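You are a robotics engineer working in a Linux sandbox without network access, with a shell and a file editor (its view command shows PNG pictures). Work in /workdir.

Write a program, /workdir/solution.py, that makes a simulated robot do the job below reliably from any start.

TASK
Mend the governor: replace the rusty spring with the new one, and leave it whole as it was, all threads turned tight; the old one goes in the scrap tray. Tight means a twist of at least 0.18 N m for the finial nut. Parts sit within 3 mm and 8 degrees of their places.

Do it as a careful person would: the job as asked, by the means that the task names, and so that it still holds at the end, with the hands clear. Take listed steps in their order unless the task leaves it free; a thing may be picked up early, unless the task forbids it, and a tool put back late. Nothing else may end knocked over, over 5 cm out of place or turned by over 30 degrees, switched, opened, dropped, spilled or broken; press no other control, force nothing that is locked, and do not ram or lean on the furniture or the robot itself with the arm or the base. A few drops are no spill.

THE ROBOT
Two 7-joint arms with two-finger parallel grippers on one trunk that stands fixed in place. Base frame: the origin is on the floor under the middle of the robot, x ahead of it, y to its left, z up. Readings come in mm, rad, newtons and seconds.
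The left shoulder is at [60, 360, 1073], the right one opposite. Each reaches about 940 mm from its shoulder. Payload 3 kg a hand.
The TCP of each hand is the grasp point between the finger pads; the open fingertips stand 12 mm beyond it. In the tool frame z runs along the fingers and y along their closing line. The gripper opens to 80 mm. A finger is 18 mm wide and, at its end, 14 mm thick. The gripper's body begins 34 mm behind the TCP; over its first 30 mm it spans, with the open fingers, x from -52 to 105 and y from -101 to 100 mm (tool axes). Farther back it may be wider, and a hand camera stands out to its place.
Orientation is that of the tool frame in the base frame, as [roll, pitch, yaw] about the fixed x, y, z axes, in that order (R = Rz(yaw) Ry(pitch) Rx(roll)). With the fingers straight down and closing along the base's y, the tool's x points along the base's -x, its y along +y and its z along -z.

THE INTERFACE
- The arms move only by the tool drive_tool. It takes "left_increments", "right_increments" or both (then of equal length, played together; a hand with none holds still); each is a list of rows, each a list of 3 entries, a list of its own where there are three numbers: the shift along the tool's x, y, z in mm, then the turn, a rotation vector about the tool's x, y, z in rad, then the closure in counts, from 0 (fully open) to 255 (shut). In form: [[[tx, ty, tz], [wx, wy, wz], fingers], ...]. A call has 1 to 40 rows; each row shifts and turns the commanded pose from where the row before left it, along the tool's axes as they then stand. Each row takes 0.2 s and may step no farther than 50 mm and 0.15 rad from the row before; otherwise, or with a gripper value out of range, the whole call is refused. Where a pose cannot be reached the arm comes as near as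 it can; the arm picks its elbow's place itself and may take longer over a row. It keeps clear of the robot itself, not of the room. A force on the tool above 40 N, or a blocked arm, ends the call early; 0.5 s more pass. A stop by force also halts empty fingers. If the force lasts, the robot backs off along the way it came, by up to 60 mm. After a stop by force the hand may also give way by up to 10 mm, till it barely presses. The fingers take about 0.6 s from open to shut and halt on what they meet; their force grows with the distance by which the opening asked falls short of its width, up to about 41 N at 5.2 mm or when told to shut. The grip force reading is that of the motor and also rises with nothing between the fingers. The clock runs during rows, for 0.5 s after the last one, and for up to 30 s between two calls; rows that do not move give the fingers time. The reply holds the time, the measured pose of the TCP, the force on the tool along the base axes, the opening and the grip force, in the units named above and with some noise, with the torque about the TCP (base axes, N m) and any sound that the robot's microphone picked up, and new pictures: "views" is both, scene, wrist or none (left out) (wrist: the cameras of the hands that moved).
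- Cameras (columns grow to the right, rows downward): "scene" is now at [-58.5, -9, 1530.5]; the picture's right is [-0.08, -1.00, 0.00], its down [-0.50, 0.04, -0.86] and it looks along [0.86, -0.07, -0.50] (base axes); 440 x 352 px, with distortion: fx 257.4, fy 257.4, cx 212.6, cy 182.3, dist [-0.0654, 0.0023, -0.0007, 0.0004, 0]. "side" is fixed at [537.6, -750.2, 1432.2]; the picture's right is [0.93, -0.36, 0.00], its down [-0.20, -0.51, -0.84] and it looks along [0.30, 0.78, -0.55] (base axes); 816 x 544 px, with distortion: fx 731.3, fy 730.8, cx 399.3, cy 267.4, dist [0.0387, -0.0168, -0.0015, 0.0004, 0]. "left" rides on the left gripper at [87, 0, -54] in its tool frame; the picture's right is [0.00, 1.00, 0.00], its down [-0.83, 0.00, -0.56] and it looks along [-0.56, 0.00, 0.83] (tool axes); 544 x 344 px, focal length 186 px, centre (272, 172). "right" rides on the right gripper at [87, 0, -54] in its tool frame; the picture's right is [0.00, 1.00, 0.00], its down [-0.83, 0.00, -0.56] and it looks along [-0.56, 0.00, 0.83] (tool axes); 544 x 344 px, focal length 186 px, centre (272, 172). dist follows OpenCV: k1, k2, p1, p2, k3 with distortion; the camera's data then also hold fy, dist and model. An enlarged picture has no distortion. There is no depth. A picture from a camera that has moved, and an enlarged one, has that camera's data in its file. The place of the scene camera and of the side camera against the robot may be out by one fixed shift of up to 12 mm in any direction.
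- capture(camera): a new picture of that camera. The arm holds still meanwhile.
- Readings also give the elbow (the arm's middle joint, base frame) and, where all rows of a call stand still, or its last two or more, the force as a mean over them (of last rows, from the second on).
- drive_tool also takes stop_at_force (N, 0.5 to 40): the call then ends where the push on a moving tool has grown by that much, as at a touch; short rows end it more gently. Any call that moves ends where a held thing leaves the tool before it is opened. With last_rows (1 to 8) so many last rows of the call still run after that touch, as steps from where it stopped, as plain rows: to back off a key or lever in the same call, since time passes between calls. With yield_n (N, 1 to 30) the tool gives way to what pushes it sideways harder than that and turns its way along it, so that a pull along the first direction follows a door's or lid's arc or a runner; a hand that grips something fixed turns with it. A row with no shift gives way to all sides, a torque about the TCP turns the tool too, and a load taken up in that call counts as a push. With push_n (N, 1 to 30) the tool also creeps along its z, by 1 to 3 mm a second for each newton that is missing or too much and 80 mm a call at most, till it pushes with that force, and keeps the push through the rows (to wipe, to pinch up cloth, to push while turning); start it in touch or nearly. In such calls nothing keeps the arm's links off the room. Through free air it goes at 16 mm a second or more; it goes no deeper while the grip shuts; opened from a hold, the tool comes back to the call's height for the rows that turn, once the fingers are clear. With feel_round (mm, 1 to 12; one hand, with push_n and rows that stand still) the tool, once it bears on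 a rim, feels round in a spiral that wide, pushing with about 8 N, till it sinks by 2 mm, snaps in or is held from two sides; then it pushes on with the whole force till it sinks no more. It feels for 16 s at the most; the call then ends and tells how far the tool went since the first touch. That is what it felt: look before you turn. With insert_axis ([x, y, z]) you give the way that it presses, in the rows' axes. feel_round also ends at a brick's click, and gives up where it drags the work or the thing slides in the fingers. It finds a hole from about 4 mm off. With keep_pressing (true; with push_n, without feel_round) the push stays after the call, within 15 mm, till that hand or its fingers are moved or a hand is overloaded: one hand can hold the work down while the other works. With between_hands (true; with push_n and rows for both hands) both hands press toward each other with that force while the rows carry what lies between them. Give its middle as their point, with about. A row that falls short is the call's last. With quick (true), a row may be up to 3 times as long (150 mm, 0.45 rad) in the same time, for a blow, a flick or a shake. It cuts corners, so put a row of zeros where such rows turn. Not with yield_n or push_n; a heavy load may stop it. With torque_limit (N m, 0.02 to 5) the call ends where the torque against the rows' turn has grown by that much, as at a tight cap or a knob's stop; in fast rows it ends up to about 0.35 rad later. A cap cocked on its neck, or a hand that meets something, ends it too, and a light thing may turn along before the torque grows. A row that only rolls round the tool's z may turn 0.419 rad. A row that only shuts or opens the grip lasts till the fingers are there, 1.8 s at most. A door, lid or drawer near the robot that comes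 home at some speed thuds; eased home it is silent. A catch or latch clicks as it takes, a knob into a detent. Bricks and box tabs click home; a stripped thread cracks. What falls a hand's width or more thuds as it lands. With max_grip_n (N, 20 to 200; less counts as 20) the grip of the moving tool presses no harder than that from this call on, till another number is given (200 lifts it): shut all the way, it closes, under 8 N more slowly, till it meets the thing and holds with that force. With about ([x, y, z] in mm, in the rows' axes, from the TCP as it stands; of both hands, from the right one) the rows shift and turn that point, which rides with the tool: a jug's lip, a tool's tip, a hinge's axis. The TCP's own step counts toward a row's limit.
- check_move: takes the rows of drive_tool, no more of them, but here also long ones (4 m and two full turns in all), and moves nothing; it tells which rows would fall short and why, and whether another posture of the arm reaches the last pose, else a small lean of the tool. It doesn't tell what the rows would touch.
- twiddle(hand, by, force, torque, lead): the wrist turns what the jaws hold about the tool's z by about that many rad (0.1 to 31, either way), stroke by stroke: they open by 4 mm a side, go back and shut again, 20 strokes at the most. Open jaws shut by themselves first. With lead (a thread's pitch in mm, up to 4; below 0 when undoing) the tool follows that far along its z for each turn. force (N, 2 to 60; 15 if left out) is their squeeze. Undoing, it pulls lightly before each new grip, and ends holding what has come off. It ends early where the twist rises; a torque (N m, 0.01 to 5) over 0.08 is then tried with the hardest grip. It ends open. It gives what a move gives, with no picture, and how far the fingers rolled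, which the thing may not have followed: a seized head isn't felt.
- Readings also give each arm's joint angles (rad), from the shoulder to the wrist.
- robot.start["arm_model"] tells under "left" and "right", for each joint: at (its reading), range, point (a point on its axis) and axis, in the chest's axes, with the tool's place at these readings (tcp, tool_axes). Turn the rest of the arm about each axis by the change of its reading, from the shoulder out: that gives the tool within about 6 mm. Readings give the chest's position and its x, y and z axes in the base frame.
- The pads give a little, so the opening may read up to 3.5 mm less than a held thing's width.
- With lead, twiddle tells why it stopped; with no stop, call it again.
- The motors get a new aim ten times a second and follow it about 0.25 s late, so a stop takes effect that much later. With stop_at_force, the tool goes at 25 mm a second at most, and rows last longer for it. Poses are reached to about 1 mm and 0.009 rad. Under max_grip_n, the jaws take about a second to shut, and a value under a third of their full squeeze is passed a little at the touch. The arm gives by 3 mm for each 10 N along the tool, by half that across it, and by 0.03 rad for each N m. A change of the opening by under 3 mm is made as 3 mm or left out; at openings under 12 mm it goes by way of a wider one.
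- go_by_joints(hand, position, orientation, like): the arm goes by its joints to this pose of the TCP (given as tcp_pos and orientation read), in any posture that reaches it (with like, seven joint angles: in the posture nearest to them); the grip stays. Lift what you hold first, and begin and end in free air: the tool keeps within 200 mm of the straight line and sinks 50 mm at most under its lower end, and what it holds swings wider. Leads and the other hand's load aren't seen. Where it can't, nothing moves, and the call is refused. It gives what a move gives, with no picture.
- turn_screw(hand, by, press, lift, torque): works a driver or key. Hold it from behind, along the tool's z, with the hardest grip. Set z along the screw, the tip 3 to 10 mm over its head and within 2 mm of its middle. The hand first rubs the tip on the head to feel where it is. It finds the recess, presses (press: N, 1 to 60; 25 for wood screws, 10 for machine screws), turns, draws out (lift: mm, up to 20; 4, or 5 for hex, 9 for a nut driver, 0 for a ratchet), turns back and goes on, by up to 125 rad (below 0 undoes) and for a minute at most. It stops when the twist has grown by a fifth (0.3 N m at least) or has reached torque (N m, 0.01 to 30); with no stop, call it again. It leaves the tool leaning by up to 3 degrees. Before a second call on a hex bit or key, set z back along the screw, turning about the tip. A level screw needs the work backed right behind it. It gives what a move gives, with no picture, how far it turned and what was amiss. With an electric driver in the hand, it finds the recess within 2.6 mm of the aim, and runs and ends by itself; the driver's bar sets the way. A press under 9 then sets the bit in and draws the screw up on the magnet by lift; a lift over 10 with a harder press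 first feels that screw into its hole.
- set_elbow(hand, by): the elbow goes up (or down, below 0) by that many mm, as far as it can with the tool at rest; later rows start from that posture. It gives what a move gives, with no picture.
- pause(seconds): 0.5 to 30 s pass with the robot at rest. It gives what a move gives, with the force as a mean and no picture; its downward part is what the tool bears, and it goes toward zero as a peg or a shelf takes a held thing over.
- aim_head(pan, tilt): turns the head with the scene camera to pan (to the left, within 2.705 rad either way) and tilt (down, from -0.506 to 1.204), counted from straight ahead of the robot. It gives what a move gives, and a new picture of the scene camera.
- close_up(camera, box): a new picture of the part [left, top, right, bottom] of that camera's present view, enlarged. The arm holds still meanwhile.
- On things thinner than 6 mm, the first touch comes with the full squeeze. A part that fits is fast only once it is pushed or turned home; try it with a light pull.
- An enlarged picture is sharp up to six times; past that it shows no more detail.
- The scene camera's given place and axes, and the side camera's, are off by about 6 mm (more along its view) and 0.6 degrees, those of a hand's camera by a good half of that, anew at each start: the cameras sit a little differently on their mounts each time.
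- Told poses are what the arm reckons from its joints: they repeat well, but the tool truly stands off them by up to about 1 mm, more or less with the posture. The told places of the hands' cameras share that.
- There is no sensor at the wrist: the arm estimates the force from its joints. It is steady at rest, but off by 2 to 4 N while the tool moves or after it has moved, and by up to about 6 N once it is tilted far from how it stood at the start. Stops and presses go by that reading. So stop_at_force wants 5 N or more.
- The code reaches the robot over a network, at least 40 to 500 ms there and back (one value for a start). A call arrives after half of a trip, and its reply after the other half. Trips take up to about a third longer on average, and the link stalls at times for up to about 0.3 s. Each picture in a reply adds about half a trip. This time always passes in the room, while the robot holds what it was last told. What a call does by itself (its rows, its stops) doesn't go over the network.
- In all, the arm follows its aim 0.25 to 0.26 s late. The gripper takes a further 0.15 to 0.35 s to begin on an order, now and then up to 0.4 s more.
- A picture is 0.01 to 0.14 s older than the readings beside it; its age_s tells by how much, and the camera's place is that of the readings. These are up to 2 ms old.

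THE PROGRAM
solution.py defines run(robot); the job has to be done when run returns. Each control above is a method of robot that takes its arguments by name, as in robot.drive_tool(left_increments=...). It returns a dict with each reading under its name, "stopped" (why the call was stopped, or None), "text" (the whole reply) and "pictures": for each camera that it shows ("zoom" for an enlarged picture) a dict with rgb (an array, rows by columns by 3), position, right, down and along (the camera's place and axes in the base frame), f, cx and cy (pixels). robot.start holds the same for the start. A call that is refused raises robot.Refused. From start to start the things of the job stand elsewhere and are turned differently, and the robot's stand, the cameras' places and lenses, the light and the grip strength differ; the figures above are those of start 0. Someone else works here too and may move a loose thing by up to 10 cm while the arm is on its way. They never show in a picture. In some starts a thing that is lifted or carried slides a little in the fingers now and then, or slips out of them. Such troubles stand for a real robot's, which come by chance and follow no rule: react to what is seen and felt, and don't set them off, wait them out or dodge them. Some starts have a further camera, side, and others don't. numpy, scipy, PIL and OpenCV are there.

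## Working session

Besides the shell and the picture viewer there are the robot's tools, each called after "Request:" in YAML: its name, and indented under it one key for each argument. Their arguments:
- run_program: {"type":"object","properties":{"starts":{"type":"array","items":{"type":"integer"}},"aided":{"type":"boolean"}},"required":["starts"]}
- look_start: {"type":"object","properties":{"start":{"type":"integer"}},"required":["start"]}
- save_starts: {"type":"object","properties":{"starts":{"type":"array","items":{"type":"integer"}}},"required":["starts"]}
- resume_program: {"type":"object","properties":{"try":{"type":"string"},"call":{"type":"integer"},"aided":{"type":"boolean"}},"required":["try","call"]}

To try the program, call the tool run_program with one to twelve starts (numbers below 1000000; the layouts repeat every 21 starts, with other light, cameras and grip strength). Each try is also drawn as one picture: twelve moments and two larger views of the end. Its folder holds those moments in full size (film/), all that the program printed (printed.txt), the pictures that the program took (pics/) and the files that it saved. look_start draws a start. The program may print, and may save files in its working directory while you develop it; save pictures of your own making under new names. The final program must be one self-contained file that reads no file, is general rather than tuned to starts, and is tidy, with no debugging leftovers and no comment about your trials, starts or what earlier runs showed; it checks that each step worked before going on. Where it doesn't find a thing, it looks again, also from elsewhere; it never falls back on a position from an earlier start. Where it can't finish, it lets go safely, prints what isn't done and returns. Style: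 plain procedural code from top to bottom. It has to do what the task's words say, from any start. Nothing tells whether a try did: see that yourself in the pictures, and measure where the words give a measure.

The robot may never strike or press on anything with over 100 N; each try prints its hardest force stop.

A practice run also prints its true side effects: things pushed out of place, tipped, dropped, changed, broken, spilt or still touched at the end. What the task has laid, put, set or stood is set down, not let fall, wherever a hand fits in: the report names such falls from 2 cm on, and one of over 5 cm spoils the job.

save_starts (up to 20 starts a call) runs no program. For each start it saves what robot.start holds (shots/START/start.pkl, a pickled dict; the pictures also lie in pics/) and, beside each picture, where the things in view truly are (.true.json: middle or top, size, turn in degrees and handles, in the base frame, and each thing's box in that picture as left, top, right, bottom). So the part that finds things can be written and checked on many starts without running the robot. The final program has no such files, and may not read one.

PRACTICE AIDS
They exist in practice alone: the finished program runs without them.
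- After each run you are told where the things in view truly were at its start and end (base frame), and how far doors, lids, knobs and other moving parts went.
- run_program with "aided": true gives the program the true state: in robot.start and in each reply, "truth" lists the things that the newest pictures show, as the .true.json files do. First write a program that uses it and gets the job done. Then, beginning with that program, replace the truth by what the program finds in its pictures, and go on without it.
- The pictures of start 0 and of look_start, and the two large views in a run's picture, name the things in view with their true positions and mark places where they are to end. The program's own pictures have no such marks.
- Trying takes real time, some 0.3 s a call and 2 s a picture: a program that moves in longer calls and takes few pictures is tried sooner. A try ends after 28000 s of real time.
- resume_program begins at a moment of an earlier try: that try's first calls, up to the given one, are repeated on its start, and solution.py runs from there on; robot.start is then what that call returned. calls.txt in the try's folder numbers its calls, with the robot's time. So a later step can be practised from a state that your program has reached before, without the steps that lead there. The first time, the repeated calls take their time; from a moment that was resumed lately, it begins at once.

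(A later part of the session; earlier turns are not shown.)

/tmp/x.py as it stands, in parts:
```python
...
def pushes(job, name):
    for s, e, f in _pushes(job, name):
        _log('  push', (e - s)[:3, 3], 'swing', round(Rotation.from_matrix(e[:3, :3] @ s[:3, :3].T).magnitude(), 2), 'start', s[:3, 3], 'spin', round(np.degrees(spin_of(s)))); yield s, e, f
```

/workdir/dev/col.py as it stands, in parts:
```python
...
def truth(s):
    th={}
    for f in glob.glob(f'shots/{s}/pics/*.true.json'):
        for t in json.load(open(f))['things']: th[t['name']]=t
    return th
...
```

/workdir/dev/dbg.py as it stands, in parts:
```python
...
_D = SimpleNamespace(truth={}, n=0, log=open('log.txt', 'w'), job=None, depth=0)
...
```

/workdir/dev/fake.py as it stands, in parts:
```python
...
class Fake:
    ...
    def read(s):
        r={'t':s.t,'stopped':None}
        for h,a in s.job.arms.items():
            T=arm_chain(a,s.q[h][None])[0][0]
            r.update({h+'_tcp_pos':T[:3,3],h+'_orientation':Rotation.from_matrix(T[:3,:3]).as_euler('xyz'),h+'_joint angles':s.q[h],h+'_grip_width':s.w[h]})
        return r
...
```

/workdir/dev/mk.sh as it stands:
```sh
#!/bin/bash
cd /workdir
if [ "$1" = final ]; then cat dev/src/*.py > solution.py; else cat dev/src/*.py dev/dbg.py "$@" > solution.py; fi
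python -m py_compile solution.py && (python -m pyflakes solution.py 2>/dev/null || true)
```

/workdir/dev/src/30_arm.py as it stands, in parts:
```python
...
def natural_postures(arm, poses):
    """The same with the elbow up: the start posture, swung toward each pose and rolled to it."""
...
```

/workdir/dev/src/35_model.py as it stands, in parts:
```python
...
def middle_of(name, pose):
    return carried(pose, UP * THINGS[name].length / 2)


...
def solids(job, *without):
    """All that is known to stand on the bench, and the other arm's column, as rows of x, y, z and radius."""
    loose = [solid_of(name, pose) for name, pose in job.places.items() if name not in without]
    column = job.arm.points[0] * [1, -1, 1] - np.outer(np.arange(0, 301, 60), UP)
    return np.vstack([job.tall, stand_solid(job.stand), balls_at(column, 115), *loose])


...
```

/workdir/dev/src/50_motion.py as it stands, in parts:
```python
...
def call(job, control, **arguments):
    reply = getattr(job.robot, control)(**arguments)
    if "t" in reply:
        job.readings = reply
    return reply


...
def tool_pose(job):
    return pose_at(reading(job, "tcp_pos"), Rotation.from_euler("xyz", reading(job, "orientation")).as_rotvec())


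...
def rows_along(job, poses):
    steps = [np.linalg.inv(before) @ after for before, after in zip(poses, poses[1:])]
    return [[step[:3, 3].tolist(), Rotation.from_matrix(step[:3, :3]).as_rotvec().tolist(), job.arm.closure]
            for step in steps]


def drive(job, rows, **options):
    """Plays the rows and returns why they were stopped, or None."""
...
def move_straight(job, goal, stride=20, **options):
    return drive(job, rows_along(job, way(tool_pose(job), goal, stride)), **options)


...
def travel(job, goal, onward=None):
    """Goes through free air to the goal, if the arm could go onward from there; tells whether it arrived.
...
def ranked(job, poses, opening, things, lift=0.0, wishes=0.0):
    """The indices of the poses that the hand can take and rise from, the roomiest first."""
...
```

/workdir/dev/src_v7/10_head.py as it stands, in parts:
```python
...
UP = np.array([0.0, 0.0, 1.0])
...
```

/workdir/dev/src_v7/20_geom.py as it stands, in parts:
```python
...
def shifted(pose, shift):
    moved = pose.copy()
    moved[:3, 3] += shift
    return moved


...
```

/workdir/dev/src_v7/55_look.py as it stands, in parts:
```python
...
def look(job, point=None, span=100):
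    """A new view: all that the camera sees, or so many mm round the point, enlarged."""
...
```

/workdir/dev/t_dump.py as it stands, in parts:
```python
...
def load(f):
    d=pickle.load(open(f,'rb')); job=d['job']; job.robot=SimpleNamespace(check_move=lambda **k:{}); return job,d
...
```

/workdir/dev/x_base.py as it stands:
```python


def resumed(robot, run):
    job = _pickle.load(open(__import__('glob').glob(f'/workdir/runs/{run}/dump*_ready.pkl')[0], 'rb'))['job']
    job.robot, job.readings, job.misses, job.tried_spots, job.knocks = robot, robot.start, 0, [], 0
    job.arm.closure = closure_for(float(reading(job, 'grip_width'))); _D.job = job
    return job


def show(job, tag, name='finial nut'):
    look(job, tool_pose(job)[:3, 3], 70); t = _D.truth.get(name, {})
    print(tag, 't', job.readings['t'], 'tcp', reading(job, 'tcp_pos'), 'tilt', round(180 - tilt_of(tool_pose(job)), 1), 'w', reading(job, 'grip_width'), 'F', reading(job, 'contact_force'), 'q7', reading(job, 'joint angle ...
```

Request:
run_program:
  starts: [85,86,87,88,89,90,92,93,95,97,100,104]
  aided: true

```text
start 85: the program ran to its end; ended at 739 s after 243 calls; force stops 0; side effects: none; picture: runs/072_start85/film.png
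truly, at the start (base frame, mm): spring middle [498.0, 6.0, 754.0], turned -159.0 degrees; governor sleeve middle [495.0, -100.0, 850.0], turned -180.0 degrees; three-ball governor head middle [495.0, -105.0, 886.0], turned -180.0 degrees; finial nut middle [495.0, -100.0, 925.0], turned -180.0 degrees; rusty spring middle [495.0, -100.0, 826.0], turned -180.0 degrees; scrap tray top [645.0, -35.0, 744.0], turned -180.0 degrees; leaflet middle [488.0, -432.0, 873.0], turned -178.0 degrees
truly, at the end (base frame, mm): spring middle [495.0, -100.0, 826.0], turned -177.0 degrees; governor sleeve middle [495.0, -100.0, 850.0], turned 109.0 degrees; three-ball governor head middle [495.0, -105.0, 886.0], turned -180.0 degrees; finial nut middle [495.0, -100.0, 925.0], turned -121.0 degrees; rusty spring middle [640.0, -34.0, 758.0], turned -10.0 degrees; scrap tray top [645.0, -35.0, 744.0], turned 180.0 degrees
truly, parts that move: brown card box right side turns from 90 (shut) to 0 (open) degrees: 0 at the start, 0 to 0 on the way, 0 at the end; brown card box right back ear turns from 90 (shut) to 0 (open) degrees: 0 at the start, 0 to 0 on the way, 0 at the end; brown card box right front ear turns from 90 (shut) to 0 (open) degrees: -0 at the start, -0 to -0 on the way, -0 at the end; brown card box right lid wing turns from 90 (shut) to 0 (open) degrees: 0 at the start, 0 to 0 on the way, 0 at the end
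The governor is mended.

start 86: the program ran to its end; ended at 851 s after 247 calls; force stops 0; side effects: none; picture: runs/072_start86/film.png
truly, at the start (base frame, mm): spring middle [413.0, -196.0, 754.0], turned 47.0 degrees; governor sleeve middle [495.0, -150.0, 850.0], turned -180.0 degrees; three-ball governor head middle [495.0, -155.0, 886.0], turned -180.0 degrees; finial nut middle [495.0, -150.0, 925.0], turned -180.0 degrees; rusty spring middle [495.0, -150.0, 826.0], turned -180.0 degrees; scrap tray top [645.0, -85.0, 744.0], turned -180.0 degrees; leaflet middle [502.0, -423.0, 873.0], turned -177.0 degrees
truly, at the end (base frame, mm): spring middle [495.0, -150.0, 826.0], turned -27.0 degrees; governor sleeve middle [495.0, -150.0, 850.0], turned -60.0 degrees; three-ball governor head middle [495.0, -155.0, 886.0], turned -179.0 degrees; finial nut middle [495.0, -150.0, 925.0], turned -94.0 degrees; rusty spring middle [640.0, -80.0, 758.0], turned -42.0 degrees; scrap tray top [645.0, -85.0, 744.0], turned 180.0 degrees
truly, parts that move: brown card box right side turns from 90 (shut) to 0 (open) degrees: 0 at the start, 0 to 0 on the way, 0 at the end; brown card box right back ear turns from 90 (shut) to 0 (open) degrees: 0 at the start, 0 to 0 on the way, 0 at the end; brown card box right front ear turns from 90 (shut) to 0 (open) degrees: -0 at the start, -0 to -0 on the way, -0 at the end; brown card box right lid wing turns from 90 (shut) to 0 (open) degrees: 0 at the start, 0 to 0 on the way, 0 at the end
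The governor is mended.

start 87: the program ran to its end; ended at 1205 s after 443 calls; force stops 0; side effects: none; picture: runs/072_start87/film.png
truly, at the start (base frame, mm): spring middle [606.0, -161.0, 751.0], turned 32.0 degrees; governor sleeve middle [545.0, -100.0, 850.0], turned -180.0 degrees; three-ball governor head middle [545.0, -105.0, 886.0], turned -180.0 degrees; finial nut middle [545.0, -100.0, 925.0], turned -180.0 degrees; rusty spring middle [545.0, -100.0, 826.0], turned -180.0 degrees; scrap tray top [551.0, 23.0, 744.0], turned 48.0 degrees; leaflet middle [551.0, -426.0, 873.0], turned -177.0 degrees; scrap tray middle [551.0, 23.0, 752.0], turned 48.0 degrees
truly, at the end (base frame, mm): spring middle [544.0, -100.0, 826.0], turned 121.0 degrees; governor sleeve middle [545.0, -100.0, 850.0], turned -69.0 degrees; three-ball governor head middle [549.0, -97.0, 886.0], turned -60.0 degrees; finial nut middle [545.0, -100.0, 925.0], turned -122.0 degrees; rusty spring middle [551.0, 32.0, 758.0], turned 47.0 degrees; scrap tray top [551.0, 23.0, 744.0], turned 48.0 degrees
truly, parts that move: brown card box right side turns from 90 (shut) to 0 (open) degrees: 0 at the start, 0 to 0 on the way, 0 at the end; brown card box right back ear turns from 90 (shut) to 0 (open) degrees: 0 at the start, 0 to 0 on the way, 0 at the end; brown card box right front ear turns from 90 (shut) to 0 (open) degrees: -0 at the start, -0 to -0 on the way, -0 at the end; brown card box right lid wing turns from 90 (shut) to 0 (open) degrees: 0 at the start, 0 to 0 on the way, 0 at the end
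The head is not in the fingers.
The head is not in the fingers.
The governor is mended.

start 88: the program ran to its end; ended at 876 s after 280 calls; force stops 0; side effects: none; picture: runs/072_start88/film.png
truly, at the start (base frame, mm): spring middle [656.0, -108.0, 754.0], turned 171.0 degrees; governor sleeve middle [750.0, -5.0, 850.0], turned -90.0 degrees; three-ball governor head middle [755.0, -5.0, 886.0], turned -90.0 degrees; finial nut middle [750.0, -5.0, 925.0], turned -90.0 degrees; rusty spring middle [750.0, -5.0, 826.0], turned -90.0 degrees; scrap tray top [685.0, 145.0, 744.0], turned -90.0 degrees; peg board middle [715.0, -160.0, 750.0], turned -90.0 degrees
truly, at the end (base frame, mm): spring middle [750.0, -5.0, 826.0], turned 159.0 degrees; governor sleeve middle [750.0, -5.0, 850.0], turned 9.0 degrees; three-ball governor head middle [755.0, -5.0, 886.0], turned -92.0 degrees; finial nut middle [750.0, -5.0, 925.0], turned 22.0 degrees; rusty spring middle [686.0, 139.0, 758.0], turned -100.0 degrees; scrap tray top [685.0, 145.0, 744.0], turned -90.0 degrees
truly, parts that move: brown card box right side turns from 90 (shut) to 0 (open) degrees: 0 at the start, 0 to 0 on the way, 0 at the end; brown card box right back ear turns from 90 (shut) to 0 (open) degrees: 0 at the start, 0 to 0 on the way, 0 at the end; brown card box right front ear turns from 90 (shut) to 0 (open) degrees: -0 at the start, -0 to -0 on the way, -0 at the end; brown card box inner wall turns from 90 (shut) to 0 (open) degrees: 0 at the start, 0 to 0 on the way, 0 at the end; brown card box front wall turns from 90 (shut) to 0 (open) degrees: -0 at the start, -0 to -0 on the way, -0 at the end; brown card box right lid wing turns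 from 90 (shut) to 0 (open) degrees: 0 at the start, 0 to 0 on the way, 0 at the end
The governor is mended.

start 89: the program ran to its end; ended at 829 s after 307 calls; force stops 0; side effects: none; picture: runs/072_start89/film.png
truly, at the start (base frame, mm): spring middle [463.0, -26.0, 754.0], turned -175.0 degrees; governor sleeve middle [545.0, -200.0, 850.0], turned -180.0 degrees; three-ball governor head middle [545.0, -205.0, 886.0], turned -180.0 degrees; finial nut middle [545.0, -200.0, 925.0], turned -180.0 degrees; rusty spring middle [545.0, -200.0, 826.0], turned -180.0 degrees; scrap tray top [695.0, -135.0, 744.0], turned -180.0 degrees; leaflet middle [556.0, -454.0, 873.0], turned -178.0 degrees; peg board middle [390.0, -165.0, 750.0], turned -180.0 degrees
truly, at the end (base frame, mm): spring middle [545.0, -200.0, 826.0], turned -134.0 degrees; governor sleeve middle [545.0, -200.0, 850.0], turned 142.0 degrees; three-ball governor head middle [545.0, -205.0, 886.0], turned 180.0 degrees; finial nut middle [545.0, -200.0, 925.0], turned -89.0 degrees; rusty spring middle [691.0, -136.0, 758.0], turned -37.0 degrees; scrap tray top [695.0, -135.0, 744.0], turned -180.0 degrees
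truly, parts that move: brown card box right side turns from 90 (shut) to 0 (open) degrees: 0 at the start, 0 to 0 on the way, 0 at the end; brown card box right back ear turns from 90 (shut) to 0 (open) degrees: 0 at the start, 0 to 0 on the way, 0 at the end; brown card box right front ear turns from 90 (shut) to 0 (open) degrees: -0 at the start, -0 to -0 on the way, -0 at the end; brown card box right lid wing turns from 90 (shut) to 0 (open) degrees: 0 at the start, 0 to 0 on the way, 0 at the end
The new spring is not in the fingers.
The new spring is not in the fingers.
The governor is mended.

start 90: the program ran to its end; ended at 739 s after 246 calls; force stops 0; side effects: none; picture: runs/072_start90/film.png
truly, at the start (base frame, mm): spring middle [473.0, 2.0, 754.0], turned -69.0 degrees; governor sleeve middle [545.0, -50.0, 850.0], turned -180.0 degrees; three-ball governor head middle [545.0, -55.0, 886.0], turned -180.0 degrees; finial nut middle [545.0, -50.0, 925.0], turned -180.0 degrees; rusty spring middle [545.0, -50.0, 826.0], turned -180.0 degrees; scrap tray top [695.0, 15.0, 744.0], turned -180.0 degrees; leaflet middle [546.0, -268.0, 873.0], turned -179.0 degrees; peg board middle [390.0, -15.0, 750.0], turned -180.0 degrees
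truly, at the end (base frame, mm): spring middle [545.0, -50.0, 826.0], turned -149.0 degrees; governor sleeve middle [545.0, -50.0, 850.0], turned -45.0 degrees; three-ball governor head middle [545.0, -55.0, 886.0], turned 179.0 degrees; finial nut middle [545.0, -50.0, 925.0], turned -171.0 degrees; rusty spring middle [688.0, 17.0, 758.0], turned -42.0 degrees; scrap tray top [695.0, 15.0, 744.0], turned 180.0 degrees
truly, parts that move: brown card box right side turns from 90 (shut) to 0 (open) degrees: 0 at the start, 0 to 0 on the way, 0 at the end; brown card box right back ear turns from 90 (shut) to 0 (open) degrees: 0 at the start, 0 to 0 on the way, 0 at the end; brown card box right front ear turns from 90 (shut) to 0 (open) degrees: -0 at the start, -0 to -0 on the way, -0 at the end; brown card box right lid wing turns from 90 (shut) to 0 (open) degrees: 0 at the start, 0 to 0 on the way, 0 at the end; brown card box inner wall turns from 90 (shut) to 0 (open) degrees: 0 at the start, 0 to 0 on the way, 0 at the end
The governor is mended.

start 92: the program ran to its end; ended at 797 s after 249 calls; force stops 0; side effects: none; picture: runs/072_start92/film.png
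truly, at the start (base frame, mm): spring middle [695.0, -99.0, 754.0], turned -64.0 degrees; governor sleeve middle [750.0, -5.0, 850.0], turned -90.0 degrees; three-ball governor head middle [755.0, -5.0, 886.0], turned -90.0 degrees; finial nut middle [750.0, -5.0, 925.0], turned -90.0 degrees; rusty spring middle [750.0, -5.0, 826.0], turned -90.0 degrees; scrap tray top [685.0, 145.0, 744.0], turned -90.0 degrees; pressure gauge middle [600.0, 264.0, 749.0], turned -82.0 degrees; steam whistle middle [691.0, 264.0, 749.0], turned -100.0 degrees; brown card box right front ear middle [630.0, 352.0, 741.0], turned to -0.0 degrees (shut 90.0, open 0.0); brown card box right side middle [720.0, 352.0, 741.0], turned to 0.0 degrees (shut 90.0, open 0.0); brown card box wall top middle [607.0, 465.0, 741.0], turned to -0.0 degrees (shut 90.0, open 0.0); brown card box front wall middle [632.0, 465.0, 741.0], turned to -0.0 degrees (shut 90.0, open 0.0); red handwheel middle [775.0, 260.0, 749.0], turned -90.0 degrees; brown card box inner wall middle [583.0, 465.0, 741.0], turned to 0.0 degrees (shut 90.0, open 0.0); scrap tray middle [685.0, 145.0, 752.0], turned -90.0 degrees; brown card box middle [720.0, 465.0, 741.0], turned -90.0 degrees
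truly, at the end (base frame, mm): spring middle [750.0, -5.0, 826.0], turned -105.0 degrees; governor sleeve middle [750.0, -5.0, 850.0], turned 11.0 degrees; three-ball governor head middle [756.0, -5.0, 886.0], turned -90.0 degrees; finial nut middle [750.0, -5.0, 925.0], turned 39.0 degrees; rusty spring middle [686.0, 139.0, 758.0], turned -99.0 degrees; scrap tray top [685.0, 145.0, 744.0], turned -90.0 degrees
truly, parts that move: brown card box right front ear turns from 90 (shut) to 0 (open) degrees: -0 at the start, -0 to -0 on the way, -0 at the end; brown card box right side turns from 90 (shut) to 0 (open) degrees: 0 at the start, 0 to 0 on the way, 0 at the end; brown card box wall top turns from 90 (shut) to 0 (open) degrees: -0 at the start, -0 to -0 on the way, -0 at the end; brown card box front wall turns from 90 (shut) to 0 (open) degrees: -0 at the start, -0 to -0 on the way, -0 at the end; brown card box inner wall turns from 90 (shut) to 0 (open) degrees: 0 at the start, 0 to 0 on the way, 0 at the end; brown card box right back ear turns from 90 (shut) to 0 (open) degrees: 0 at the start, 0 to 0 on the way, 0 at the end; brown card box right lid wing turns from 90 (shut) to 0 (open) degrees: 0 at the start, 0 to 0 on the way, 0 at the end
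The governor is mended.

start 93: the program ran to its end; ended at 718 s after 240 calls; force stops 0; side effects: none; picture: runs/072_start93/film.png
truly, at the start (base frame, mm): spring middle [777.0, 4.0, 754.0], turned -65.0 degrees; governor sleeve middle [750.0, -105.0, 850.0], turned -90.0 degrees; three-ball governor head middle [755.0, -105.0, 886.0], turned -90.0 degrees; finial nut middle [750.0, -105.0, 925.0], turned -90.0 degrees; rusty spring middle [750.0, -105.0, 826.0], turned -90.0 degrees; scrap tray top [614.0, -129.0, 744.0], turned -6.0 degrees; peg board middle [715.0, -260.0, 750.0], turned -90.0 degrees; scrap tray middle [614.0, -129.0, 752.0], turned -6.0 degrees
truly, at the end (base frame, mm): spring middle [750.0, -106.0, 826.0], turned -64.0 degrees; governor sleeve middle [750.0, -105.0, 850.0], turned -111.0 degrees; three-ball governor head middle [756.0, -105.0, 886.0], turned -91.0 degrees; finial nut middle [750.0, -105.0, 925.0], turned 28.0 degrees; rusty spring middle [620.0, -131.0, 758.0], turned 101.0 degrees; scrap tray top [614.0, -129.0, 744.0], turned -6.0 degrees
truly, parts that move: brown card box right side turns from 90 (shut) to 0 (open) degrees: 0 at the start, 0 to 0 on the way, 0 at the end; brown card box right back ear turns from 90 (shut) to 0 (open) degrees: 0 at the start, 0 to 0 on the way, 0 at the end; brown card box right front ear turns from 90 (shut) to 0 (open) degrees: -0 at the start, -0 to -0 on the way, -0 at the end; brown card box wall top turns from 90 (shut) to 0 (open) degrees: -0 at the start, -0 to -0 on the way, -0 at the end; brown card box right lid wing turns from 90 (shut) to 0 (open) degrees: 0 at the start, 0 to 0 on the way, 0 at the end; brown card box front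 wall turns from 90 (shut) to 0 (open) degrees: -0 at the start, -0 to -0 on the way, -0 at the end
The governor is mended.

start 95: the program ran to its end; ended at 762 s after 245 calls; force stops 0; side effects: none; picture: runs/072_start95/film.png
truly, at the start (base frame, mm): spring middle [245.0, -103.0, 754.0], turned 144.0 degrees; governor sleeve middle [445.0, -200.0, 850.0], turned -180.0 degrees; three-ball governor head middle [445.0, -205.0, 886.0], turned -180.0 degrees; finial nut middle [445.0, -200.0, 925.0], turned -180.0 degrees; rusty spring middle [445.0, -200.0, 826.0], turned -180.0 degrees; scrap tray top [402.0, -85.0, 744.0], turned 6.0 degrees; leaflet middle [446.0, -492.0, 873.0], turned -178.0 degrees; scrap tray middle [402.0, -85.0, 752.0], turned 6.0 degrees
truly, at the end (base frame, mm): spring middle [445.0, -200.0, 826.0], turned -105.0 degrees; governor sleeve middle [445.0, -200.0, 850.0], turned 176.0 degrees; three-ball governor head middle [445.0, -206.0, 886.0], turned 178.0 degrees; finial nut middle [445.0, -200.0, 925.0], turned -47.0 degrees; rusty spring middle [395.0, -84.0, 758.0], turned -76.0 degrees; scrap tray top [402.0, -85.0, 744.0], turned 6.0 degrees
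truly, parts that move: brown card box right side turns from 90 (shut) to 0 (open) degrees: 0 at the start, 0 to 0 on the way, 0 at the end; brown card box right back ear turns from 90 (shut) to 0 (open) degrees: 0 at the start, 0 to 0 on the way, 0 at the end; brown card box right front ear turns from 90 (shut) to 0 (open) degrees: -0 at the start, -0 to -0 on the way, -0 at the end; brown card box inner wall turns from 90 (shut) to 0 (open) degrees: 0 at the start, 0 to 0 on the way, 0 at the end; brown card box right lid wing turns from 90 (shut) to 0 (open) degrees: 0 at the start, 0 to 0 on the way, 0 at the end
The governor is mended.

start 97: the program ran to its end; ended at 878 s after 294 calls; force stops 0; side effects: none; picture: runs/072_start97/film.png
truly, at the start (base frame, mm): spring middle [383.0, -11.0, 754.0], turned -165.0 degrees; governor sleeve middle [445.0, -100.0, 850.0], turned -180.0 degrees; three-ball governor head middle [445.0, -105.0, 886.0], turned -180.0 degrees; finial nut middle [445.0, -100.0, 925.0], turned -180.0 degrees; rusty spring middle [445.0, -100.0, 826.0], turned -180.0 degrees; scrap tray top [595.0, -35.0, 744.0], turned -180.0 degrees; leaflet middle [445.0, -393.0, 873.0], turned -174.0 degrees; pressure gauge middle [714.0, 50.0, 749.0], turned -172.0 degrees; scrap tray middle [595.0, -35.0, 752.0], turned -180.0 degrees
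truly, at the end (base frame, mm): spring middle [445.0, -100.0, 826.0], turned 147.0 degrees; governor sleeve middle [445.0, -100.0, 850.0], turned 20.0 degrees; three-ball governor head middle [445.0, -105.0, 886.0], turned 179.0 degrees; finial nut middle [445.0, -100.0, 925.0], turned -56.0 degrees; rusty spring middle [599.0, 7.0, 758.0], turned -60.0 degrees; scrap tray top [595.0, -35.0, 744.0], turned 180.0 degrees; leaflet middle [445.0, -393.0, 873.0], turned -174.0 degrees
truly, parts that move: brown card box right side turns from 90 (shut) to 0 (open) degrees: 0 at the start, 0 to 0 on the way, 0 at the end; brown card box right back ear turns from 90 (shut) to 0 (open) degrees: 0 at the start, 0 to 0 on the way, 0 at the end; brown card box right front ear turns from 90 (shut) to 0 (open) degrees: -0 at the start, -0 to -0 on the way, -0 at the end; brown card box right lid wing turns from 90 (shut) to 0 (open) degrees: 0 at the start, 0 to 0 on the way, 0 at the end; brown card box wall top turns from 90 (shut) to 0 (open) degrees: -0 at the start, -0 to -0 on the way, -0 at the end; brown card box back wall turns from 90 (shut) to 0 (open) degrees: -0 at the start, -0 to -0 on the way, -0 at the end; brown card box front wall turns from 90 (shut) to 0 (open) degrees: -0 at the start, -0 to -0 on the way, -0 at the end
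The head is not in the fingers.
The governor is mended.

start 100: the program ran to its end; ended at 756 s after 249 calls; force stops 0; side effects: none; picture: runs/072_start100/film.png
truly, at the start (base frame, mm): spring middle [638.0, -60.0, 751.0], turned -48.0 degrees; governor sleeve middle [750.0, 95.0, 850.0], turned -90.0 degrees; three-ball governor head middle [755.0, 95.0, 886.0], turned -90.0 degrees; finial nut middle [750.0, 95.0, 925.0], turned -90.0 degrees; rusty spring middle [750.0, 95.0, 826.0], turned -90.0 degrees; scrap tray top [620.0, 95.0, 744.0], turned -7.0 degrees
truly, at the end (base frame, mm): spring middle [750.0, 95.0, 826.0], turned 68.0 degrees; governor sleeve middle [750.0, 95.0, 850.0], turned 81.0 degrees; three-ball governor head middle [756.0, 95.0, 886.0], turned -90.0 degrees; finial nut middle [750.0, 95.0, 925.0], turned 71.0 degrees; rusty spring middle [611.0, 91.0, 758.0], turned -88.0 degrees; scrap tray top [620.0, 95.0, 744.0], turned -7.0 degrees
truly, parts that move: brown card box right side turns from 90 (shut) to 0 (open) degrees: 0 at the start, 0 to 0 on the way, 0 at the end; brown card box right front ear turns from 90 (shut) to 0 (open) degrees: -0 at the start, -0 to -0 on the way, -0 at the end; brown card box right back ear turns from 90 (shut) to 0 (open) degrees: 0 at the start, 0 to 0 on the way, 0 at the end; brown card box front wall turns from 90 (shut) to 0 (open) degrees: -0 at the start, -0 to -0 on the way, -0 at the end; brown card box right lid wing turns from 90 (shut) to 0 (open) degrees: 0 at the start, 0 to 0 on the way, 0 at the end
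The governor is mended.

start 104: the program ran to its end; ended at 726 s after 242 calls; force stops 0; side effects: none; picture: runs/072_start104/film.png
truly, at the start (base frame, mm): spring middle [659.0, 32.0, 762.0], turned 94.0 degrees; governor sleeve middle [750.0, 195.0, 850.0], turned -90.0 degrees; three-ball governor head middle [755.0, 195.0, 886.0], turned -90.0 degrees; finial nut middle [750.0, 195.0, 925.0], turned -90.0 degrees; rusty spring middle [750.0, 195.0, 826.0], turned -90.0 degrees; scrap tray top [639.0, 172.0, 744.0], turned 98.0 degrees
truly, at the end (base frame, mm): spring middle [750.0, 195.0, 826.0], turned 144.0 degrees; governor sleeve middle [750.0, 195.0, 850.0], turned -89.0 degrees; three-ball governor head middle [755.0, 195.0, 886.0], turned -91.0 degrees; finial nut middle [750.0, 195.0, 925.0], turned 46.0 degrees; rusty spring middle [637.0, 163.0, 758.0], turned 85.0 degrees; scrap tray top [639.0, 172.0, 744.0], turned 98.0 degrees
truly, parts that move: brown card box right side turns from 90 (shut) to 0 (open) degrees: 0 at the start, 0 to 0 on the way, 0 at the end; brown card box right front ear turns from 90 (shut) to 0 (open) degrees: -0 at the start, -0 to -0 on the way, -0 at the end; brown card box right back ear turns from 90 (shut) to 0 (open) degrees: 0 at the start, 0 to 0 on the way, 0 at the end; brown card box right lid wing turns from 90 (shut) to 0 (open) degrees: 0 at the start, 0 to 0 on the way, 0 at the end; brown card box inner wall turns from 90 (shut) to 0 (open) degrees: 0 at the start, 0 to 0 on the way, 0 at the end; brown card box wall top turns from 90 (shut) to 0 (open) degrees: -0 at the start, -0 to -0 on the way, -0 at the end
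The governor is mended.
```

```bash
cd /workdir; cat dev/drops.py | head -30; grep -l "nowhere" runs/0[4-7]*/printed.txt; for f in $(grep -l "Stopped" runs/0[4-7]*/printed.txt); do echo $f $(grep Stopped $f | cut -c1-80); done
```

```text
"""Random drops in the planning stand-in.  usage: drops.py layouts n names"""
exec(open('dev/fake.py').read().split("if __name__")[0])
def state(f,stage):
    cache=f"/tmp/state_{f.split('start')[1].split('/')[0]}_{stage}.pkl"
    import os
    if os.path.exists(cache): return pickle.load(open(cache,'rb'))
    global JOB
    JOB=job=pickle.load(open(f,'rb'))['job']; job.bare=job.bare if len(job.bare)>230 else np.pad(job.bare,20)
    cl=job.clutter; d=np.linalg.norm(cl[:,:2]-job.stand[:2,3],axis=1); loc=carried(np.linalg.inv(job.stand),cl[:,:3])
    tr=carried(np.linalg.inv(job.places['tray']),cl[:,:3]); keep=(d>115)|((np.abs(loc[:,:2])<[50,40]).all(1))|((np.abs(tr[:,:2])<[55,70]).all(1)); job.clutter=cl[keep]
    job.lost_over_spindle=job.rough=False; job.notes=[]; job.fails=0; job.plot=None; job.just=-9
    job.robot=Fake(job,dict(job.places)); job.readings=job.robot.read()
    for st in STEPS[:stage]: bring(job,*st)
    del job.robot; pickle.dump(job,open(cache,'wb')); return pickle.load(open(cache,'rb'))
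def drop(job,name,rng):
    while True:
        spot=job.stand[:3,3]+[*rng.normal(size=2)*75,0]+35*toward_shoulder(job,job.stand[:3,3]); tilt=rng.choice(THINGS[name].rests[1:])
        loc=carried(np.linalg.inv(job.places['tray']),spot); intray=(np.abs(loc[:2])<TRAY[:2]).all()
        P=resting(name,spot+4*UP*intray,rng.uniform(0,360),tilt); so=solid_of(name,P)
        if gap_between(so,solids(job,name))>1 and (intray or gap_between(so,job.clutter)>-2) and np.linalg.norm(spot-job.stand[:3,3])<200: return P,tilt,intray
if __name__=='__main__':
    fs={}
    for f in sorted(glob.glob('runs/*/dump*ready.pkl')): fs[int(f.split('start')[1].split('/')[0])%21]=f
    for s in eval(sys.argv[1]):
        for name in sys.argv[3].split(','):
            name={'spring':'new spring'}.get(name,name); stage=STEPS.index((name,'spindle'))
            for seed in range(int(sys.argv[2])):
                try: JOB=job=state(fs[s],stage)
                except RuntimeError as e: print(s,'no state',e); break
                job.notes=[]; job.fails=0; job.robot=Fake(job,dict(job.places)); rng=np.random.default_rng(seed+100*s+10000*stage); del job.places[name]
runs/048_start34/printed.txt
runs/068_start252/printed.txt
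runs/071_start126/printed.txt
runs/042_start11/printed.txt Stopped: the new spring doesn't get to the spindle. Not done: new spring to the
runs/045_start24/printed.txt Stopped: the head doesn't get to the spindle. Not done: head to the spindle, nut
runs/045_start29/printed.txt Stopped: the head doesn't get to the spindle. Not done: head to the spindle, nut
runs/045_start39/printed.txt Stopped: neither hand finds a way to the nut. Not done: nut to the spindle
runs/045_start42/printed.txt Stopped: neither hand finds a way to the nut. Not done: nut to the spindle
runs/048_start34/printed.txt Stopped: the new spring is nowhere to be seen. Not done: new spring to the spind
runs/059_start84/printed.txt Stopped: neither hand finds a way to the new spring. Not done: new spring to the
runs/061_start126/printed.txt Stopped: neither hand finds a way to the new spring. Not done: new spring to the
runs/061_start168/printed.txt Stopped: neither hand finds a way to the new spring. Not done: new spring to the
runs/068_start126/printed.txt Stopped: the new spring doesn't get to the spindle. Not done: new spring to the
runs/068_start189/printed.txt Stopped: neither hand finds a way to the new spring. Not done: new spring to the
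runs/068_start231/printed.txt Stopped: neither hand finds a way to the new spring. Not done: new spring to the
runs/068_start252/printed.txt Stopped: the nut is nowhere to be seen. Not done: nut to the bench, head to the
runs/071_start126/printed.txt Stopped: the new spring is nowhere to be seen. Not done: new spring to the spind
runs/071_start315/printed.txt Stopped: neither hand finds a way to the new spring. Not done: new spring to the
```

```bash
cd /workdir; grep -B8 -A6 "left the tool" runs/048_start34/log.txt | cut -c1-240 | tail -22; echo; grep -B8 -A6 "left the tool" runs/068_start252/log.txt | cut -c1-240 | tail -22; echo; grep -h "left the tool" runs/0[4-7]*/log.txt | sed 's/stopped in.*//; s/.*> //' | cut -c1-150
```

```text
 569.9 #161        fit17 rusty spring found 0.88 mid [588.5 -34.4 758.8] tilt 2.7 moved [-0.1 -0.1 -0. ] | err [-0.5  0.6  0.8] true tilt 0 yaw -63.0
 569.9 #161  bring new spring spindle
 569.9 #161    pick new spring
 573.1 #163        > set_elbow {'hand': 'left', 'by': 27.20449821920829} tcp [591.5 -34.  844.4] w 37.1 F [-0.8 -0.8 -2.1] |  [ 296.1  253.1 1272. ]
 581.5 #167        fit18 new spring found 0.93 mid [383.7  -9.7 753.9] tilt 0.0 moved [0.6 0.4 0. ] | err [ 0.7  1.3 -0.1] true tilt 0 yaw -165.0
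 588.5 #171      = pick held new spring tcp [383.1  -9.8 795. ] tilt 50 head -134 q [0.23 0.55 0.39 2.25 0.95 0.84 0.58] w 21.2 cpu 0.6
 588.5 #171    put_on_spindle new spring
 588.5 #171      carry
 592.3 #174          > drive_tool {} tcp [426.3 -69.7 932.4] w 0.0 F [-2.   1.1 -1.4] | heard: thud stopped in row 7 (left hand): the held thing left the tool 
 592.3 #174          travel failed to [444.9 -99.6 961.4] dump 3 tcp [426.3 -69.7 932.4] tilt 48 head -158 q [0.3  0.51 0.4  1.84 0.53 1.33 0.81] w 0.0
 593.6 #175          > drive_tool {} tcp [426.4 -69.9 932.5] w 40.0 F [-1.4 -0.1 -1.8] | heard: thud, thud, thud, thud 
 593.6 #175        = carry None tcp [426.4 -69.9 932.5] tilt 48 head -158 q [0.3  0.51 0.4  1.83 0.53 1.33 0.81] w 40.0 cpu 0.1
 593.6 #175    find new spring
 603.9 #183        fit19 new spring found 0.06 mid [445.1 -99.5 822.7] tilt 0.0 moved [-0.   0.  -3.2] | err [ 722.1 -416.5  811.7] true tilt 90 yaw 71.0
 628.7 #201        fit20 new spring found 0.06 mid [445.1 -99.5 822.7] tilt 0.0 moved [-0.   0.  -3.1] | err [ 722.1 -416.5  811.7] true tilt 90 yaw 71.0

  57.0 # 46    pick nut
 130.0 # 54        > twiddle {'hand': 'right', 'by': -12.5, 'lead': -1.25, 'force': 22} tcp [ 799.7 -155.2  927.9] w 40.9 F [ 0.3  1.1 -0.1] | fingers rolled: -12.497 strokes: 6 
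 199.4 # 56        > twiddle {'hand': 'right', 'by': -12.5, 'lead': -1.25, 'force': 22} tcp [ 799.6 -156.1  930.3] w 40.9 F [-0.3 -0.5 -0.1] | fingers rolled: -12.497 strokes: 6 
 265.9 # 58        > twiddle {'hand': 'right', 'by': -12.5, 'lead': -1.25, 'force': 22} tcp [ 800.2 -155.3  932.7] w 40.9 F [ 0.4 -0.5 -0.7] | fingers rolled: -12.497 strokes: 6 
 276.1 # 60        > twiddle {'hand': 'right', 'by': -12.5, 'lead': -1.25, 'force': 22} tcp [ 800.1 -154.9  937.5] w 26.2 F [ 0.8 -1.4 -1.5] | fingers rolled: -2.793 strokes: 2 stopped: it has come off its thread and is still held 
 278.4 # 62      = pick held nut tcp [ 800.2 -154.8  949.2] tilt 0 head 43 q [-0.06  0.93  0.57  1.07 -0.48  1.25 -3.43] w 25.9 g 43.1 cpu 0.6
 278.4 # 62    set_down
 278.4 # 62      carry
 281.2 # 64          > drive_tool {} tcp [ 742.7 -205.8  917.5] w 0.0 F [ 0.7 -2.2 -0.6] | heard: thud stopped in row 6 (right hand): the held thing left the tool 
 281.2 # 64          travel failed to [ 709.1 -233.7  783.3] dump 2 tcp [ 742.7 -205.8  917.5] tilt 0 head 9 q [-0.19  0.69  0.51  1.56 -0.38  0.99 -2.87] w 0.0 g 32.3
 282.6 # 65          > drive_tool {} tcp [ 742.7 -205.9  917.5] w 39.9 F [-0.1 -2.4  0.3] | heard: thud, thud 
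 282.6 # 65        = carry None tcp [ 742.7 -205.9  917.5] tilt 0 head 9 q [-0.19  0.69  0.52  1.56 -0.38  0.99 -2.87] w 39.9 g 0.0 cpu 0.9
 282.6 # 65    find nut
 308.9 # 83        fit7 nut found 0.21 mid [661.2  95.6 750.4] tilt 90.0 moved [ 0.1  5.2 -4. ] | err [423.2  41.6 737.4] true tilt 0 yaw -100.0
 308.9 # 83        fit8 nut found 0.14 mid [661.1  96.2 752.6] tilt 90.0 moved [-0.1  0.6  0. ] | err [423.1  42.2 739.6] true tilt 0 yaw -100.0

drive_tool {'stop_at_force': 15} tcp [ 453.2 -177.6  783.5] w 0.0 F [ 0.5 -0.9  1.2] | 
drive_tool {} tcp [635.6 219.9 816.4] w 0.0 F [0.8 0.7 1.2] | heard: thud 
drive_tool {'stop_at_force': 15} tcp [750.   94.5 901.6] w 7.8 F [ 1.   0.3 -4.6] | 
drive_tool {} tcp [730.3 244.3 891.2] w 0.0 F [ 0.5 -1.1  0.7] | 
drive_tool {} tcp [ 662.4 -149.9  821.8] w 0.0 F [-0.9 -0.5  0.6] | 
drive_tool {'stop_at_force': 15} tcp [ 545.9 -100.   969.4] w 0.0 F [ 0.8 -0.7  1.1] | 
drive_tool {'stop_at_force': 6} tcp [660.7  36.8 764.1] w 14.8 F [-2.2 -0.3  0.3] | 
drive_tool {'stop_at_force': 15} tcp [562.6  34.3 823.6] w 0.0 F [ 0.7  0.9 -1.8] | stops so far: 1, the hardest at 40 N 
drive_tool {} tcp [564.7  37.6 870.2] w 0.0 F [-0.9  0.5 -0.6] | 
drive_tool {} tcp [640.6 -10.4 930.2] w 0.0 F [ 1.   0.4 -1.5] | heard: thud 
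drive_tool {'stop_at_force': 15} tcp [ 560.1 -107.9  814.6] w 0.0 F [ 0.6 -1.3 -2.3] | 
drive_tool {} tcp [ 680.5 -125.7  869.8] w 0.0 F [2.6 1.2 0. ] | 
drive_tool {'stop_at_force': 15} tcp [ 495.3 -149.8  951.2] w 16.5 F [-0.3  0.5 -0.4] | 
drive_tool {'stop_at_force': 15} tcp [660.  -46.6 783.8] w 0.0 F [ 2.2 -1.8 -0.2] | 
drive_tool {'stop_at_force': 15} tcp [545.3 -97.8 926.8] w 7.5 F [ 1.  -2.  -2.7] | 
drive_tool {} tcp [729.  -37.9 938.4] w 0.0 F [-0.6  0.  -2.3] | heard: thud 
drive_tool {} tcp [564.3  37.3 869.3] w 0.0 F [ 0.1  0.6 -1.8] | stops so far: 2 
drive_tool {} tcp [426.3 -69.7 932.4] w 0.0 F [-2.   1.1 -1.4] | heard: thud 
drive_tool {'stop_at_force': 15} tcp [546.2 -99.9 980.9] w 0.0 F [-0.8 -2.8 -2.7] | 
drive_tool {'stop_at_force': 15} tcp [ 368.2 -214.   813.5] w 0.0 F [ 0.3 -0.7 -0.2] | 
drive_tool {} tcp [ 709.5 -220.2  899.5] w 0.0 F [-0.4 -1.6  0.4] | heard: thud 
drive_tool {} tcp [609.1 -38.  865.9] w 0.0 F [-0.2  0.5  0.2] | heard: thud 
drive_tool {} tcp [610.3 -13.4 783.3] w 0.0 F [ 0.2 -0.6  0.2] | 
drive_tool {} tcp [ 485.5 -130.9  899.3] w 0.0 F [-0.6  0.1 -0.3] | heard: thud 
drive_tool {} tcp [463.1 -25.5 840.3] w 0.0 F [ 1.  -0.9 -0.8] | 
drive_tool {'stop_at_force': 15} tcp [ 448.2 -150.   785.5] w 0.0 F [ 0.5  0.8 -0.6] | 
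drive_tool {} tcp [ 490.5 -153.2  923.8] w 0.0 F [-0.2  0.5 -0.2] | heard: thud 
drive_tool {} tcp [ 846.2 -243.5  872.3] w 0.0 F [-1.7 -0.3 -1.8] | 
drive_tool {} tcp [ 742.7 -205.8  917.5] w 0.0 F [ 0.7 -2.2 -0.6] | heard: thud 
drive_tool {} tcp [ 717.5 -215.1  903.5] w 15.0 F [ 0.4 -1.4 -0.7] | heard: thud 
drive_tool {} tcp [ 690.  -149.4  918.2] w 0.0 F [-0.4  1.4 -1.4] | heard: thud 
drive_tool {} tcp [ 468.8 -213.2  823.7] w 0.0 F [-0.4 -1.5 -0.5] | 
drive_tool {} tcp [ 578.4 -211.7  870.2] w 0.0 F [-1.5  1.3 -1.3] | heard: thud 
drive_tool {'stop_at_force': 15} tcp [462.1 -26.7 794.3] w 0.0 F [-0.4  0.7 -1.5] | 
drive_tool {'stop_at_force': 15} tcp [442.8 -19.2 786.7] w 0.0 F [ 0.3  0.3 -0.5] | 
drive_tool {'stop_at_force': 15} tcp [ 444.6 -100.4  926.4] w 7.4 F [-0.2 -1.3 -1.7] | 
```

```bash
cd /workdir; sed -n 140,156p runs/071_start315/calls.txt | cut -c1-160; grep -h -A12 "push \[" runs/07[01]*/log.txt | grep -E "push \[|fit.*new spring" | awk '/push/{print; n=0; next} n++==0{print}' | cut -c1-170
```

```text
140 421.9 s drive_tool
141 422.0 s close_up
142 422.4 s check_move
143 426.3 s drive_tool
144 426.4 s close_up
145 457.7 s drive_tool
146 487.8 s check_move
147 489.0 s drive_tool
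148 494.4 s drive_tool
149 496.1 s drive_tool
150 498.3 s drive_tool
151 499.1 s drive_tool
152 500.1 s drive_tool
153 500.3 s check_move
154 501.9 s drive_tool
155 504.5 s drive_tool
156 504.6 s capture
 397.4 #  0        push [  0.5 -15.   15. ] swing 0.13 start [ 862.9 -103.3  759.4] spin 90
 428.7 #  1        push [  0.5 -15.   15. ] swing 0.13 start [ 862.9 -103.3  759.4] spin 90
 498.7 # 27      fit1 new spring found 0.99 mid [901.9 -81.2 749.6] tilt 90.0 moved [ 2.2  3.1 -5.5] | err [ 0.9 -1.2 -1.4] true tilt 90 yaw -71.0
 608.3 # 63        push [  4.8 -14.2  15. ] swing 0.0 start [884.5 -54.  758.3] spin 15
 633.0 # 64        push [  4.8 -14.2  15. ] swing 0.0 start [884.5 -54.  758.3] spin 15
 702.6 # 91      fit10 new spring found 0.98 mid [ 930.9 -166.5  750.4] tilt 90.0 moved [ 4.2  1.8 -4.7] | err [ 0.9 -1.5 -0.6] true tilt 90 yaw -71.0
 655.3 #263          push [  0.6 -17.   17. ] swing 0.13 start [861.2 -95.1 762.4] spin 15
 686.8 #264          push [  0.6 -17.   17. ] swing 0.13 start [861.2 -95.1 762.4] spin 15
 718.1 #266          push [  0.6 -16.   16. ] swing 0.13 start [861.2 -95.1 762.4] spin 15
 719.6 #268          push [  0.5 -15.   15. ] swing 0.13 start [861.2 -95.1 762.4] spin 15
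 419.0 #147          push [  0.7 -20.   20. ] swing 0.05 start [ 861.9 -101.8  761. ] spin 90
 450.3 #148          push [  0.7 -20.   20. ] swing 0.05 start [ 861.9 -101.8  761. ] spin 90
 517.8 #175        fit18 new spring found 0.79 mid [ 871.4 -205.1  750.8] tilt 90.0 moved [-0.7 -1.2 -4.6] | err [-0.6 -0.1 -0.2] true tilt 90 yaw 94.0
 430.9 #148          push [  0.8 -20.   20. ] swing 0.05 start [ 860.7 -101.8  760.9] spin 90
 462.8 #149          push [  0.8 -20.   20. ] swing 0.05 start [ 860.7 -101.8  760.9] spin 90
 533.6 #176        fit18 new spring found 0.86 mid [ 875.6 -239.3  750.3] tilt 90.0 moved [ 0.4 -2.5 -5.1] | err [ 0.6 -1.3 -0.7] true tilt 90 yaw -86.0
 426.3 #144          push [  0.8 -20.   20. ] swing 0.05 start [860.9 -99.5 760.6] spin 90
 457.7 #145          push [  0.8 -20.   20. ] swing 0.05 start [860.9 -99.5 760.6] spin 90
 525.1 #171        fit18 new spring found 0.87 mid [ 870.3 -181.4  750.6] tilt 90.0 moved [-0.8 -0.7 -4.4] | err [-0.7  1.6 -0.4] true tilt 90 yaw -85.0
 409.7 #145          push [  0.8 -20.   20. ] swing 0.05 start [ 860.9 -100.2  760.4] spin 90
 441.0 #146          push [  0.8 -20.   20. ] swing 0.05 start [ 860.9 -100.2  760.4] spin 90
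 511.9 #174        fit18 new spring found 0.72 mid [ 872.9 -213.7  749.9] tilt 90.0 moved [ 1.4  0.6 -4.9] | err [-0.1  0.3 -1.1] true tilt 90 yaw 94.0
 440.4 #148          push [  0.8 -19.   19. ] swing 0.05 start [ 863.  -100.5  760.8] spin 90
 472.6 #149          push [  0.8 -19.   19. ] swing 0.05 start [ 863.  -100.5  760.8] spin 90
 549.7 #176        fit18 new spring found 0.65 mid [ 880.  -214.9  750.5] tilt 90.0 moved [ 1.  -0.4 -4.7] | err [ 1.   0.1 -0.5] true tilt 90 yaw 98.0
```

```bash
cd /workdir; cat > dev/x_flick2.py <<'EOF'


def run(robot):
    job = resumed(robot, '071_start315')
    later = _pickle.load(open('/workdir/runs/071_start315/dump02_fail.pkl', 'rb'))['job']
    job.places = {**later.places, 'new spring': job.places['new spring']}
    import os
    f = '/workdir/v/flick315.pkl'
    if not os.path.exists(f):
        _pickle.dump(next(pushes(job, 'new spring')), open(f, 'wb'))
    start, end, _ = _pickle.load(open(f, 'rb'))
    fwd = (end - start)[:3, 3] * [1, 1, 0]; fwd /= np.linalg.norm(fwd)
    start = shifted(start, NEARER * fwd)
    end = shifted(end, END * fwd)
    path = [start, end]
    if RUNUP:
        path = [shifted(start, -RUNUP[0] * fwd + RUNUP[1] * UP), start, end]
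    print(travel(job, shifted(path[0], 30 * UP), path[0]), path[0][:3, 3])
    move_straight(job, path[0], 4, stop_at_force=8)
    print(tool_pose(job)[:3, 3])
    drive(job, rows_along(job, path))
    print(tool_pose(job)[:3, 3], end[:3, 3])
    move_straight(job, shifted(tool_pose(job), 60 * UP))
    call(job, 'pause', seconds=3); look(job)
    print(_D.truth.get('spring', {}).get('centre'))
EOF
echo 'NEARER, END, RUNUP = 2, 2, None' > /tmp/x.py; dev/mk.sh dev/x_base.py dev/x_flick2.py /tmp/x.py; cat > dev/pre.py <<'EOF'
exec(open('dev/t_dump.py').read().split("if __name__")[0])
job,d=load('runs/071_start315/dump01_ready.pkl'); later,_=load('runs/071_start315/dump02_fail.pkl')
job.places={**later.places,'new spring':job.places['new spring']}; job.readings=later.readings
s,e,f=next(pushes(job,'new spring')); pickle.dump((s,e,f),open('v/flick315.pkl','wb')); print(s,e, middle_of('new spring',job.places['new spring']))
fwd=(e-s)[:3,3]*[1,1,0]; fwd/=np.linalg.norm(fwd)
for back,up in ((10,5),(15,8),(20,10),(20,20),(15,0)):
    print(back,up,ranked(job,[shifted(s,-back*fwd+up*UP)],0,solids(job,'new spring'),30), natural_postures(job.arm,shifted(s,-back*fwd+up*UP)[None])[1])
EOF
python dev/pre.py
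```

```text
[[  0.04   0.92   0.38 860.88]
 [  0.97   0.04  -0.22 -99.55]
 [ -0.22   0.38  -0.9  760.57]
 [  0.     0.     0.     1.  ]] [[   0.04    0.92    0.38  861.67]
 [   0.96    0.06   -0.26 -119.53]
 [  -0.27    0.38   -0.89  780.57]
 [   0.      0.      0.      1.  ]] [ 866.41 -126.81  750.3 ]
10 5 [np.int64(0)] [0.03]
15 8 [] [0.02]
20 10 [] [-0.09]
20 20 [] [0.02]
15 0 [] [-0.09]
```

Request:
resume_program:
  try: "071_start315"
  call: 145
  aided: true

```text
start 315: the program ran to its end; ended at 474 s after 9 calls; force stops 0; side effects: none; picture: runs/073_start315/film.png
truly, at the start (base frame, mm): spring middle [866.0, -128.0, 751.0], turned -88.0 degrees; governor sleeve middle [800.0, -155.0, 850.0], turned -90.0 degrees; three-ball governor head middle [805.0, -155.0, 886.0], turned -90.0 degrees; finial nut middle [800.0, -155.0, 925.0], turned -90.0 degrees; rusty spring middle [800.0, -155.0, 826.0], turned -90.0 degrees; scrap tray top [735.0, -5.0, 744.0], turned -90.0 degrees
truly, at the end (base frame, mm): spring middle [874.0, -192.0, 751.0], turned -84.0 degrees; governor sleeve middle [639.0, -245.0, 750.0], turned -89.0 degrees; three-ball governor head middle [668.0, -150.0, 766.0], turned -90.0 degrees; finial nut middle [711.0, -233.0, 753.0], turned -180.0 degrees; rusty spring middle [732.0, -11.0, 758.0], turned -27.0 degrees; scrap tray top [735.0, -5.0, 744.0], turned -90.0 degrees; scrap tray middle [735.0, -5.0, 752.0], turned -90.0 degrees; leaflet middle [1067.0, -163.0, 873.0], turned -89.0 degrees; peg board middle [765.0, -310.0, 750.0], turned -90.0 degrees; red handwheel middle [825.0, 110.0, 749.0], turned -90.0 degrees; bronze injector middle [904.0, 114.0, 749.0], turned -78.0 degrees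; steam whistle middle [741.0, 114.0, 749.0], turned -100.0 degrees; pressure gauge middle [650.0, 114.0, 749.0], turned -82.0 degrees; brown card box right back ear middle [858.0, 202.0, 741.0], turned to 0.0 degrees (shut 90.0, open 0.0); brown card box right side middle [770.0, 202.0, 741.0], turned to 0.0 degrees (shut 90.0, open 0.0); brown card box right lid wing middle [944.0, 212.0, 741.0], turned to 0.0 degrees (shut 90.0, open 0.0)
truly, parts that move: brown card box right side turns from 90 (shut) to 0 (open) degrees: 0 at the start, 0 to 0 on the way, 0 at the end; brown card box right back ear turns from 90 (shut) to 0 (open) degrees: 0 at the start, 0 to 0 on the way, 0 at the end; brown card box right front ear turns from 90 (shut) to 0 (open) degrees: -0 at the start, -0 to -0 on the way, -0 at the end; brown card box right lid wing turns from 90 (shut) to 0 (open) degrees: 0 at the start, 0 to 0 on the way, 0 at the end; brown card box inner wall turns from 90 (shut) to 0 (open) degrees: 0 at the start, 0 to 0 on the way, 0 at the end; brown card box front wall turns from 90 (shut) to 0 (open) degrees: -0 at the start, -0 to -0 on the way, -0 at the end
True [ 861.  -101.5  760.6]
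[ 861.2 -101.6  760.1]
[ 861.7 -121.1  779.3] [ 861.7 -121.5  780.6]
[874.0, -192.0, 751.0]
```

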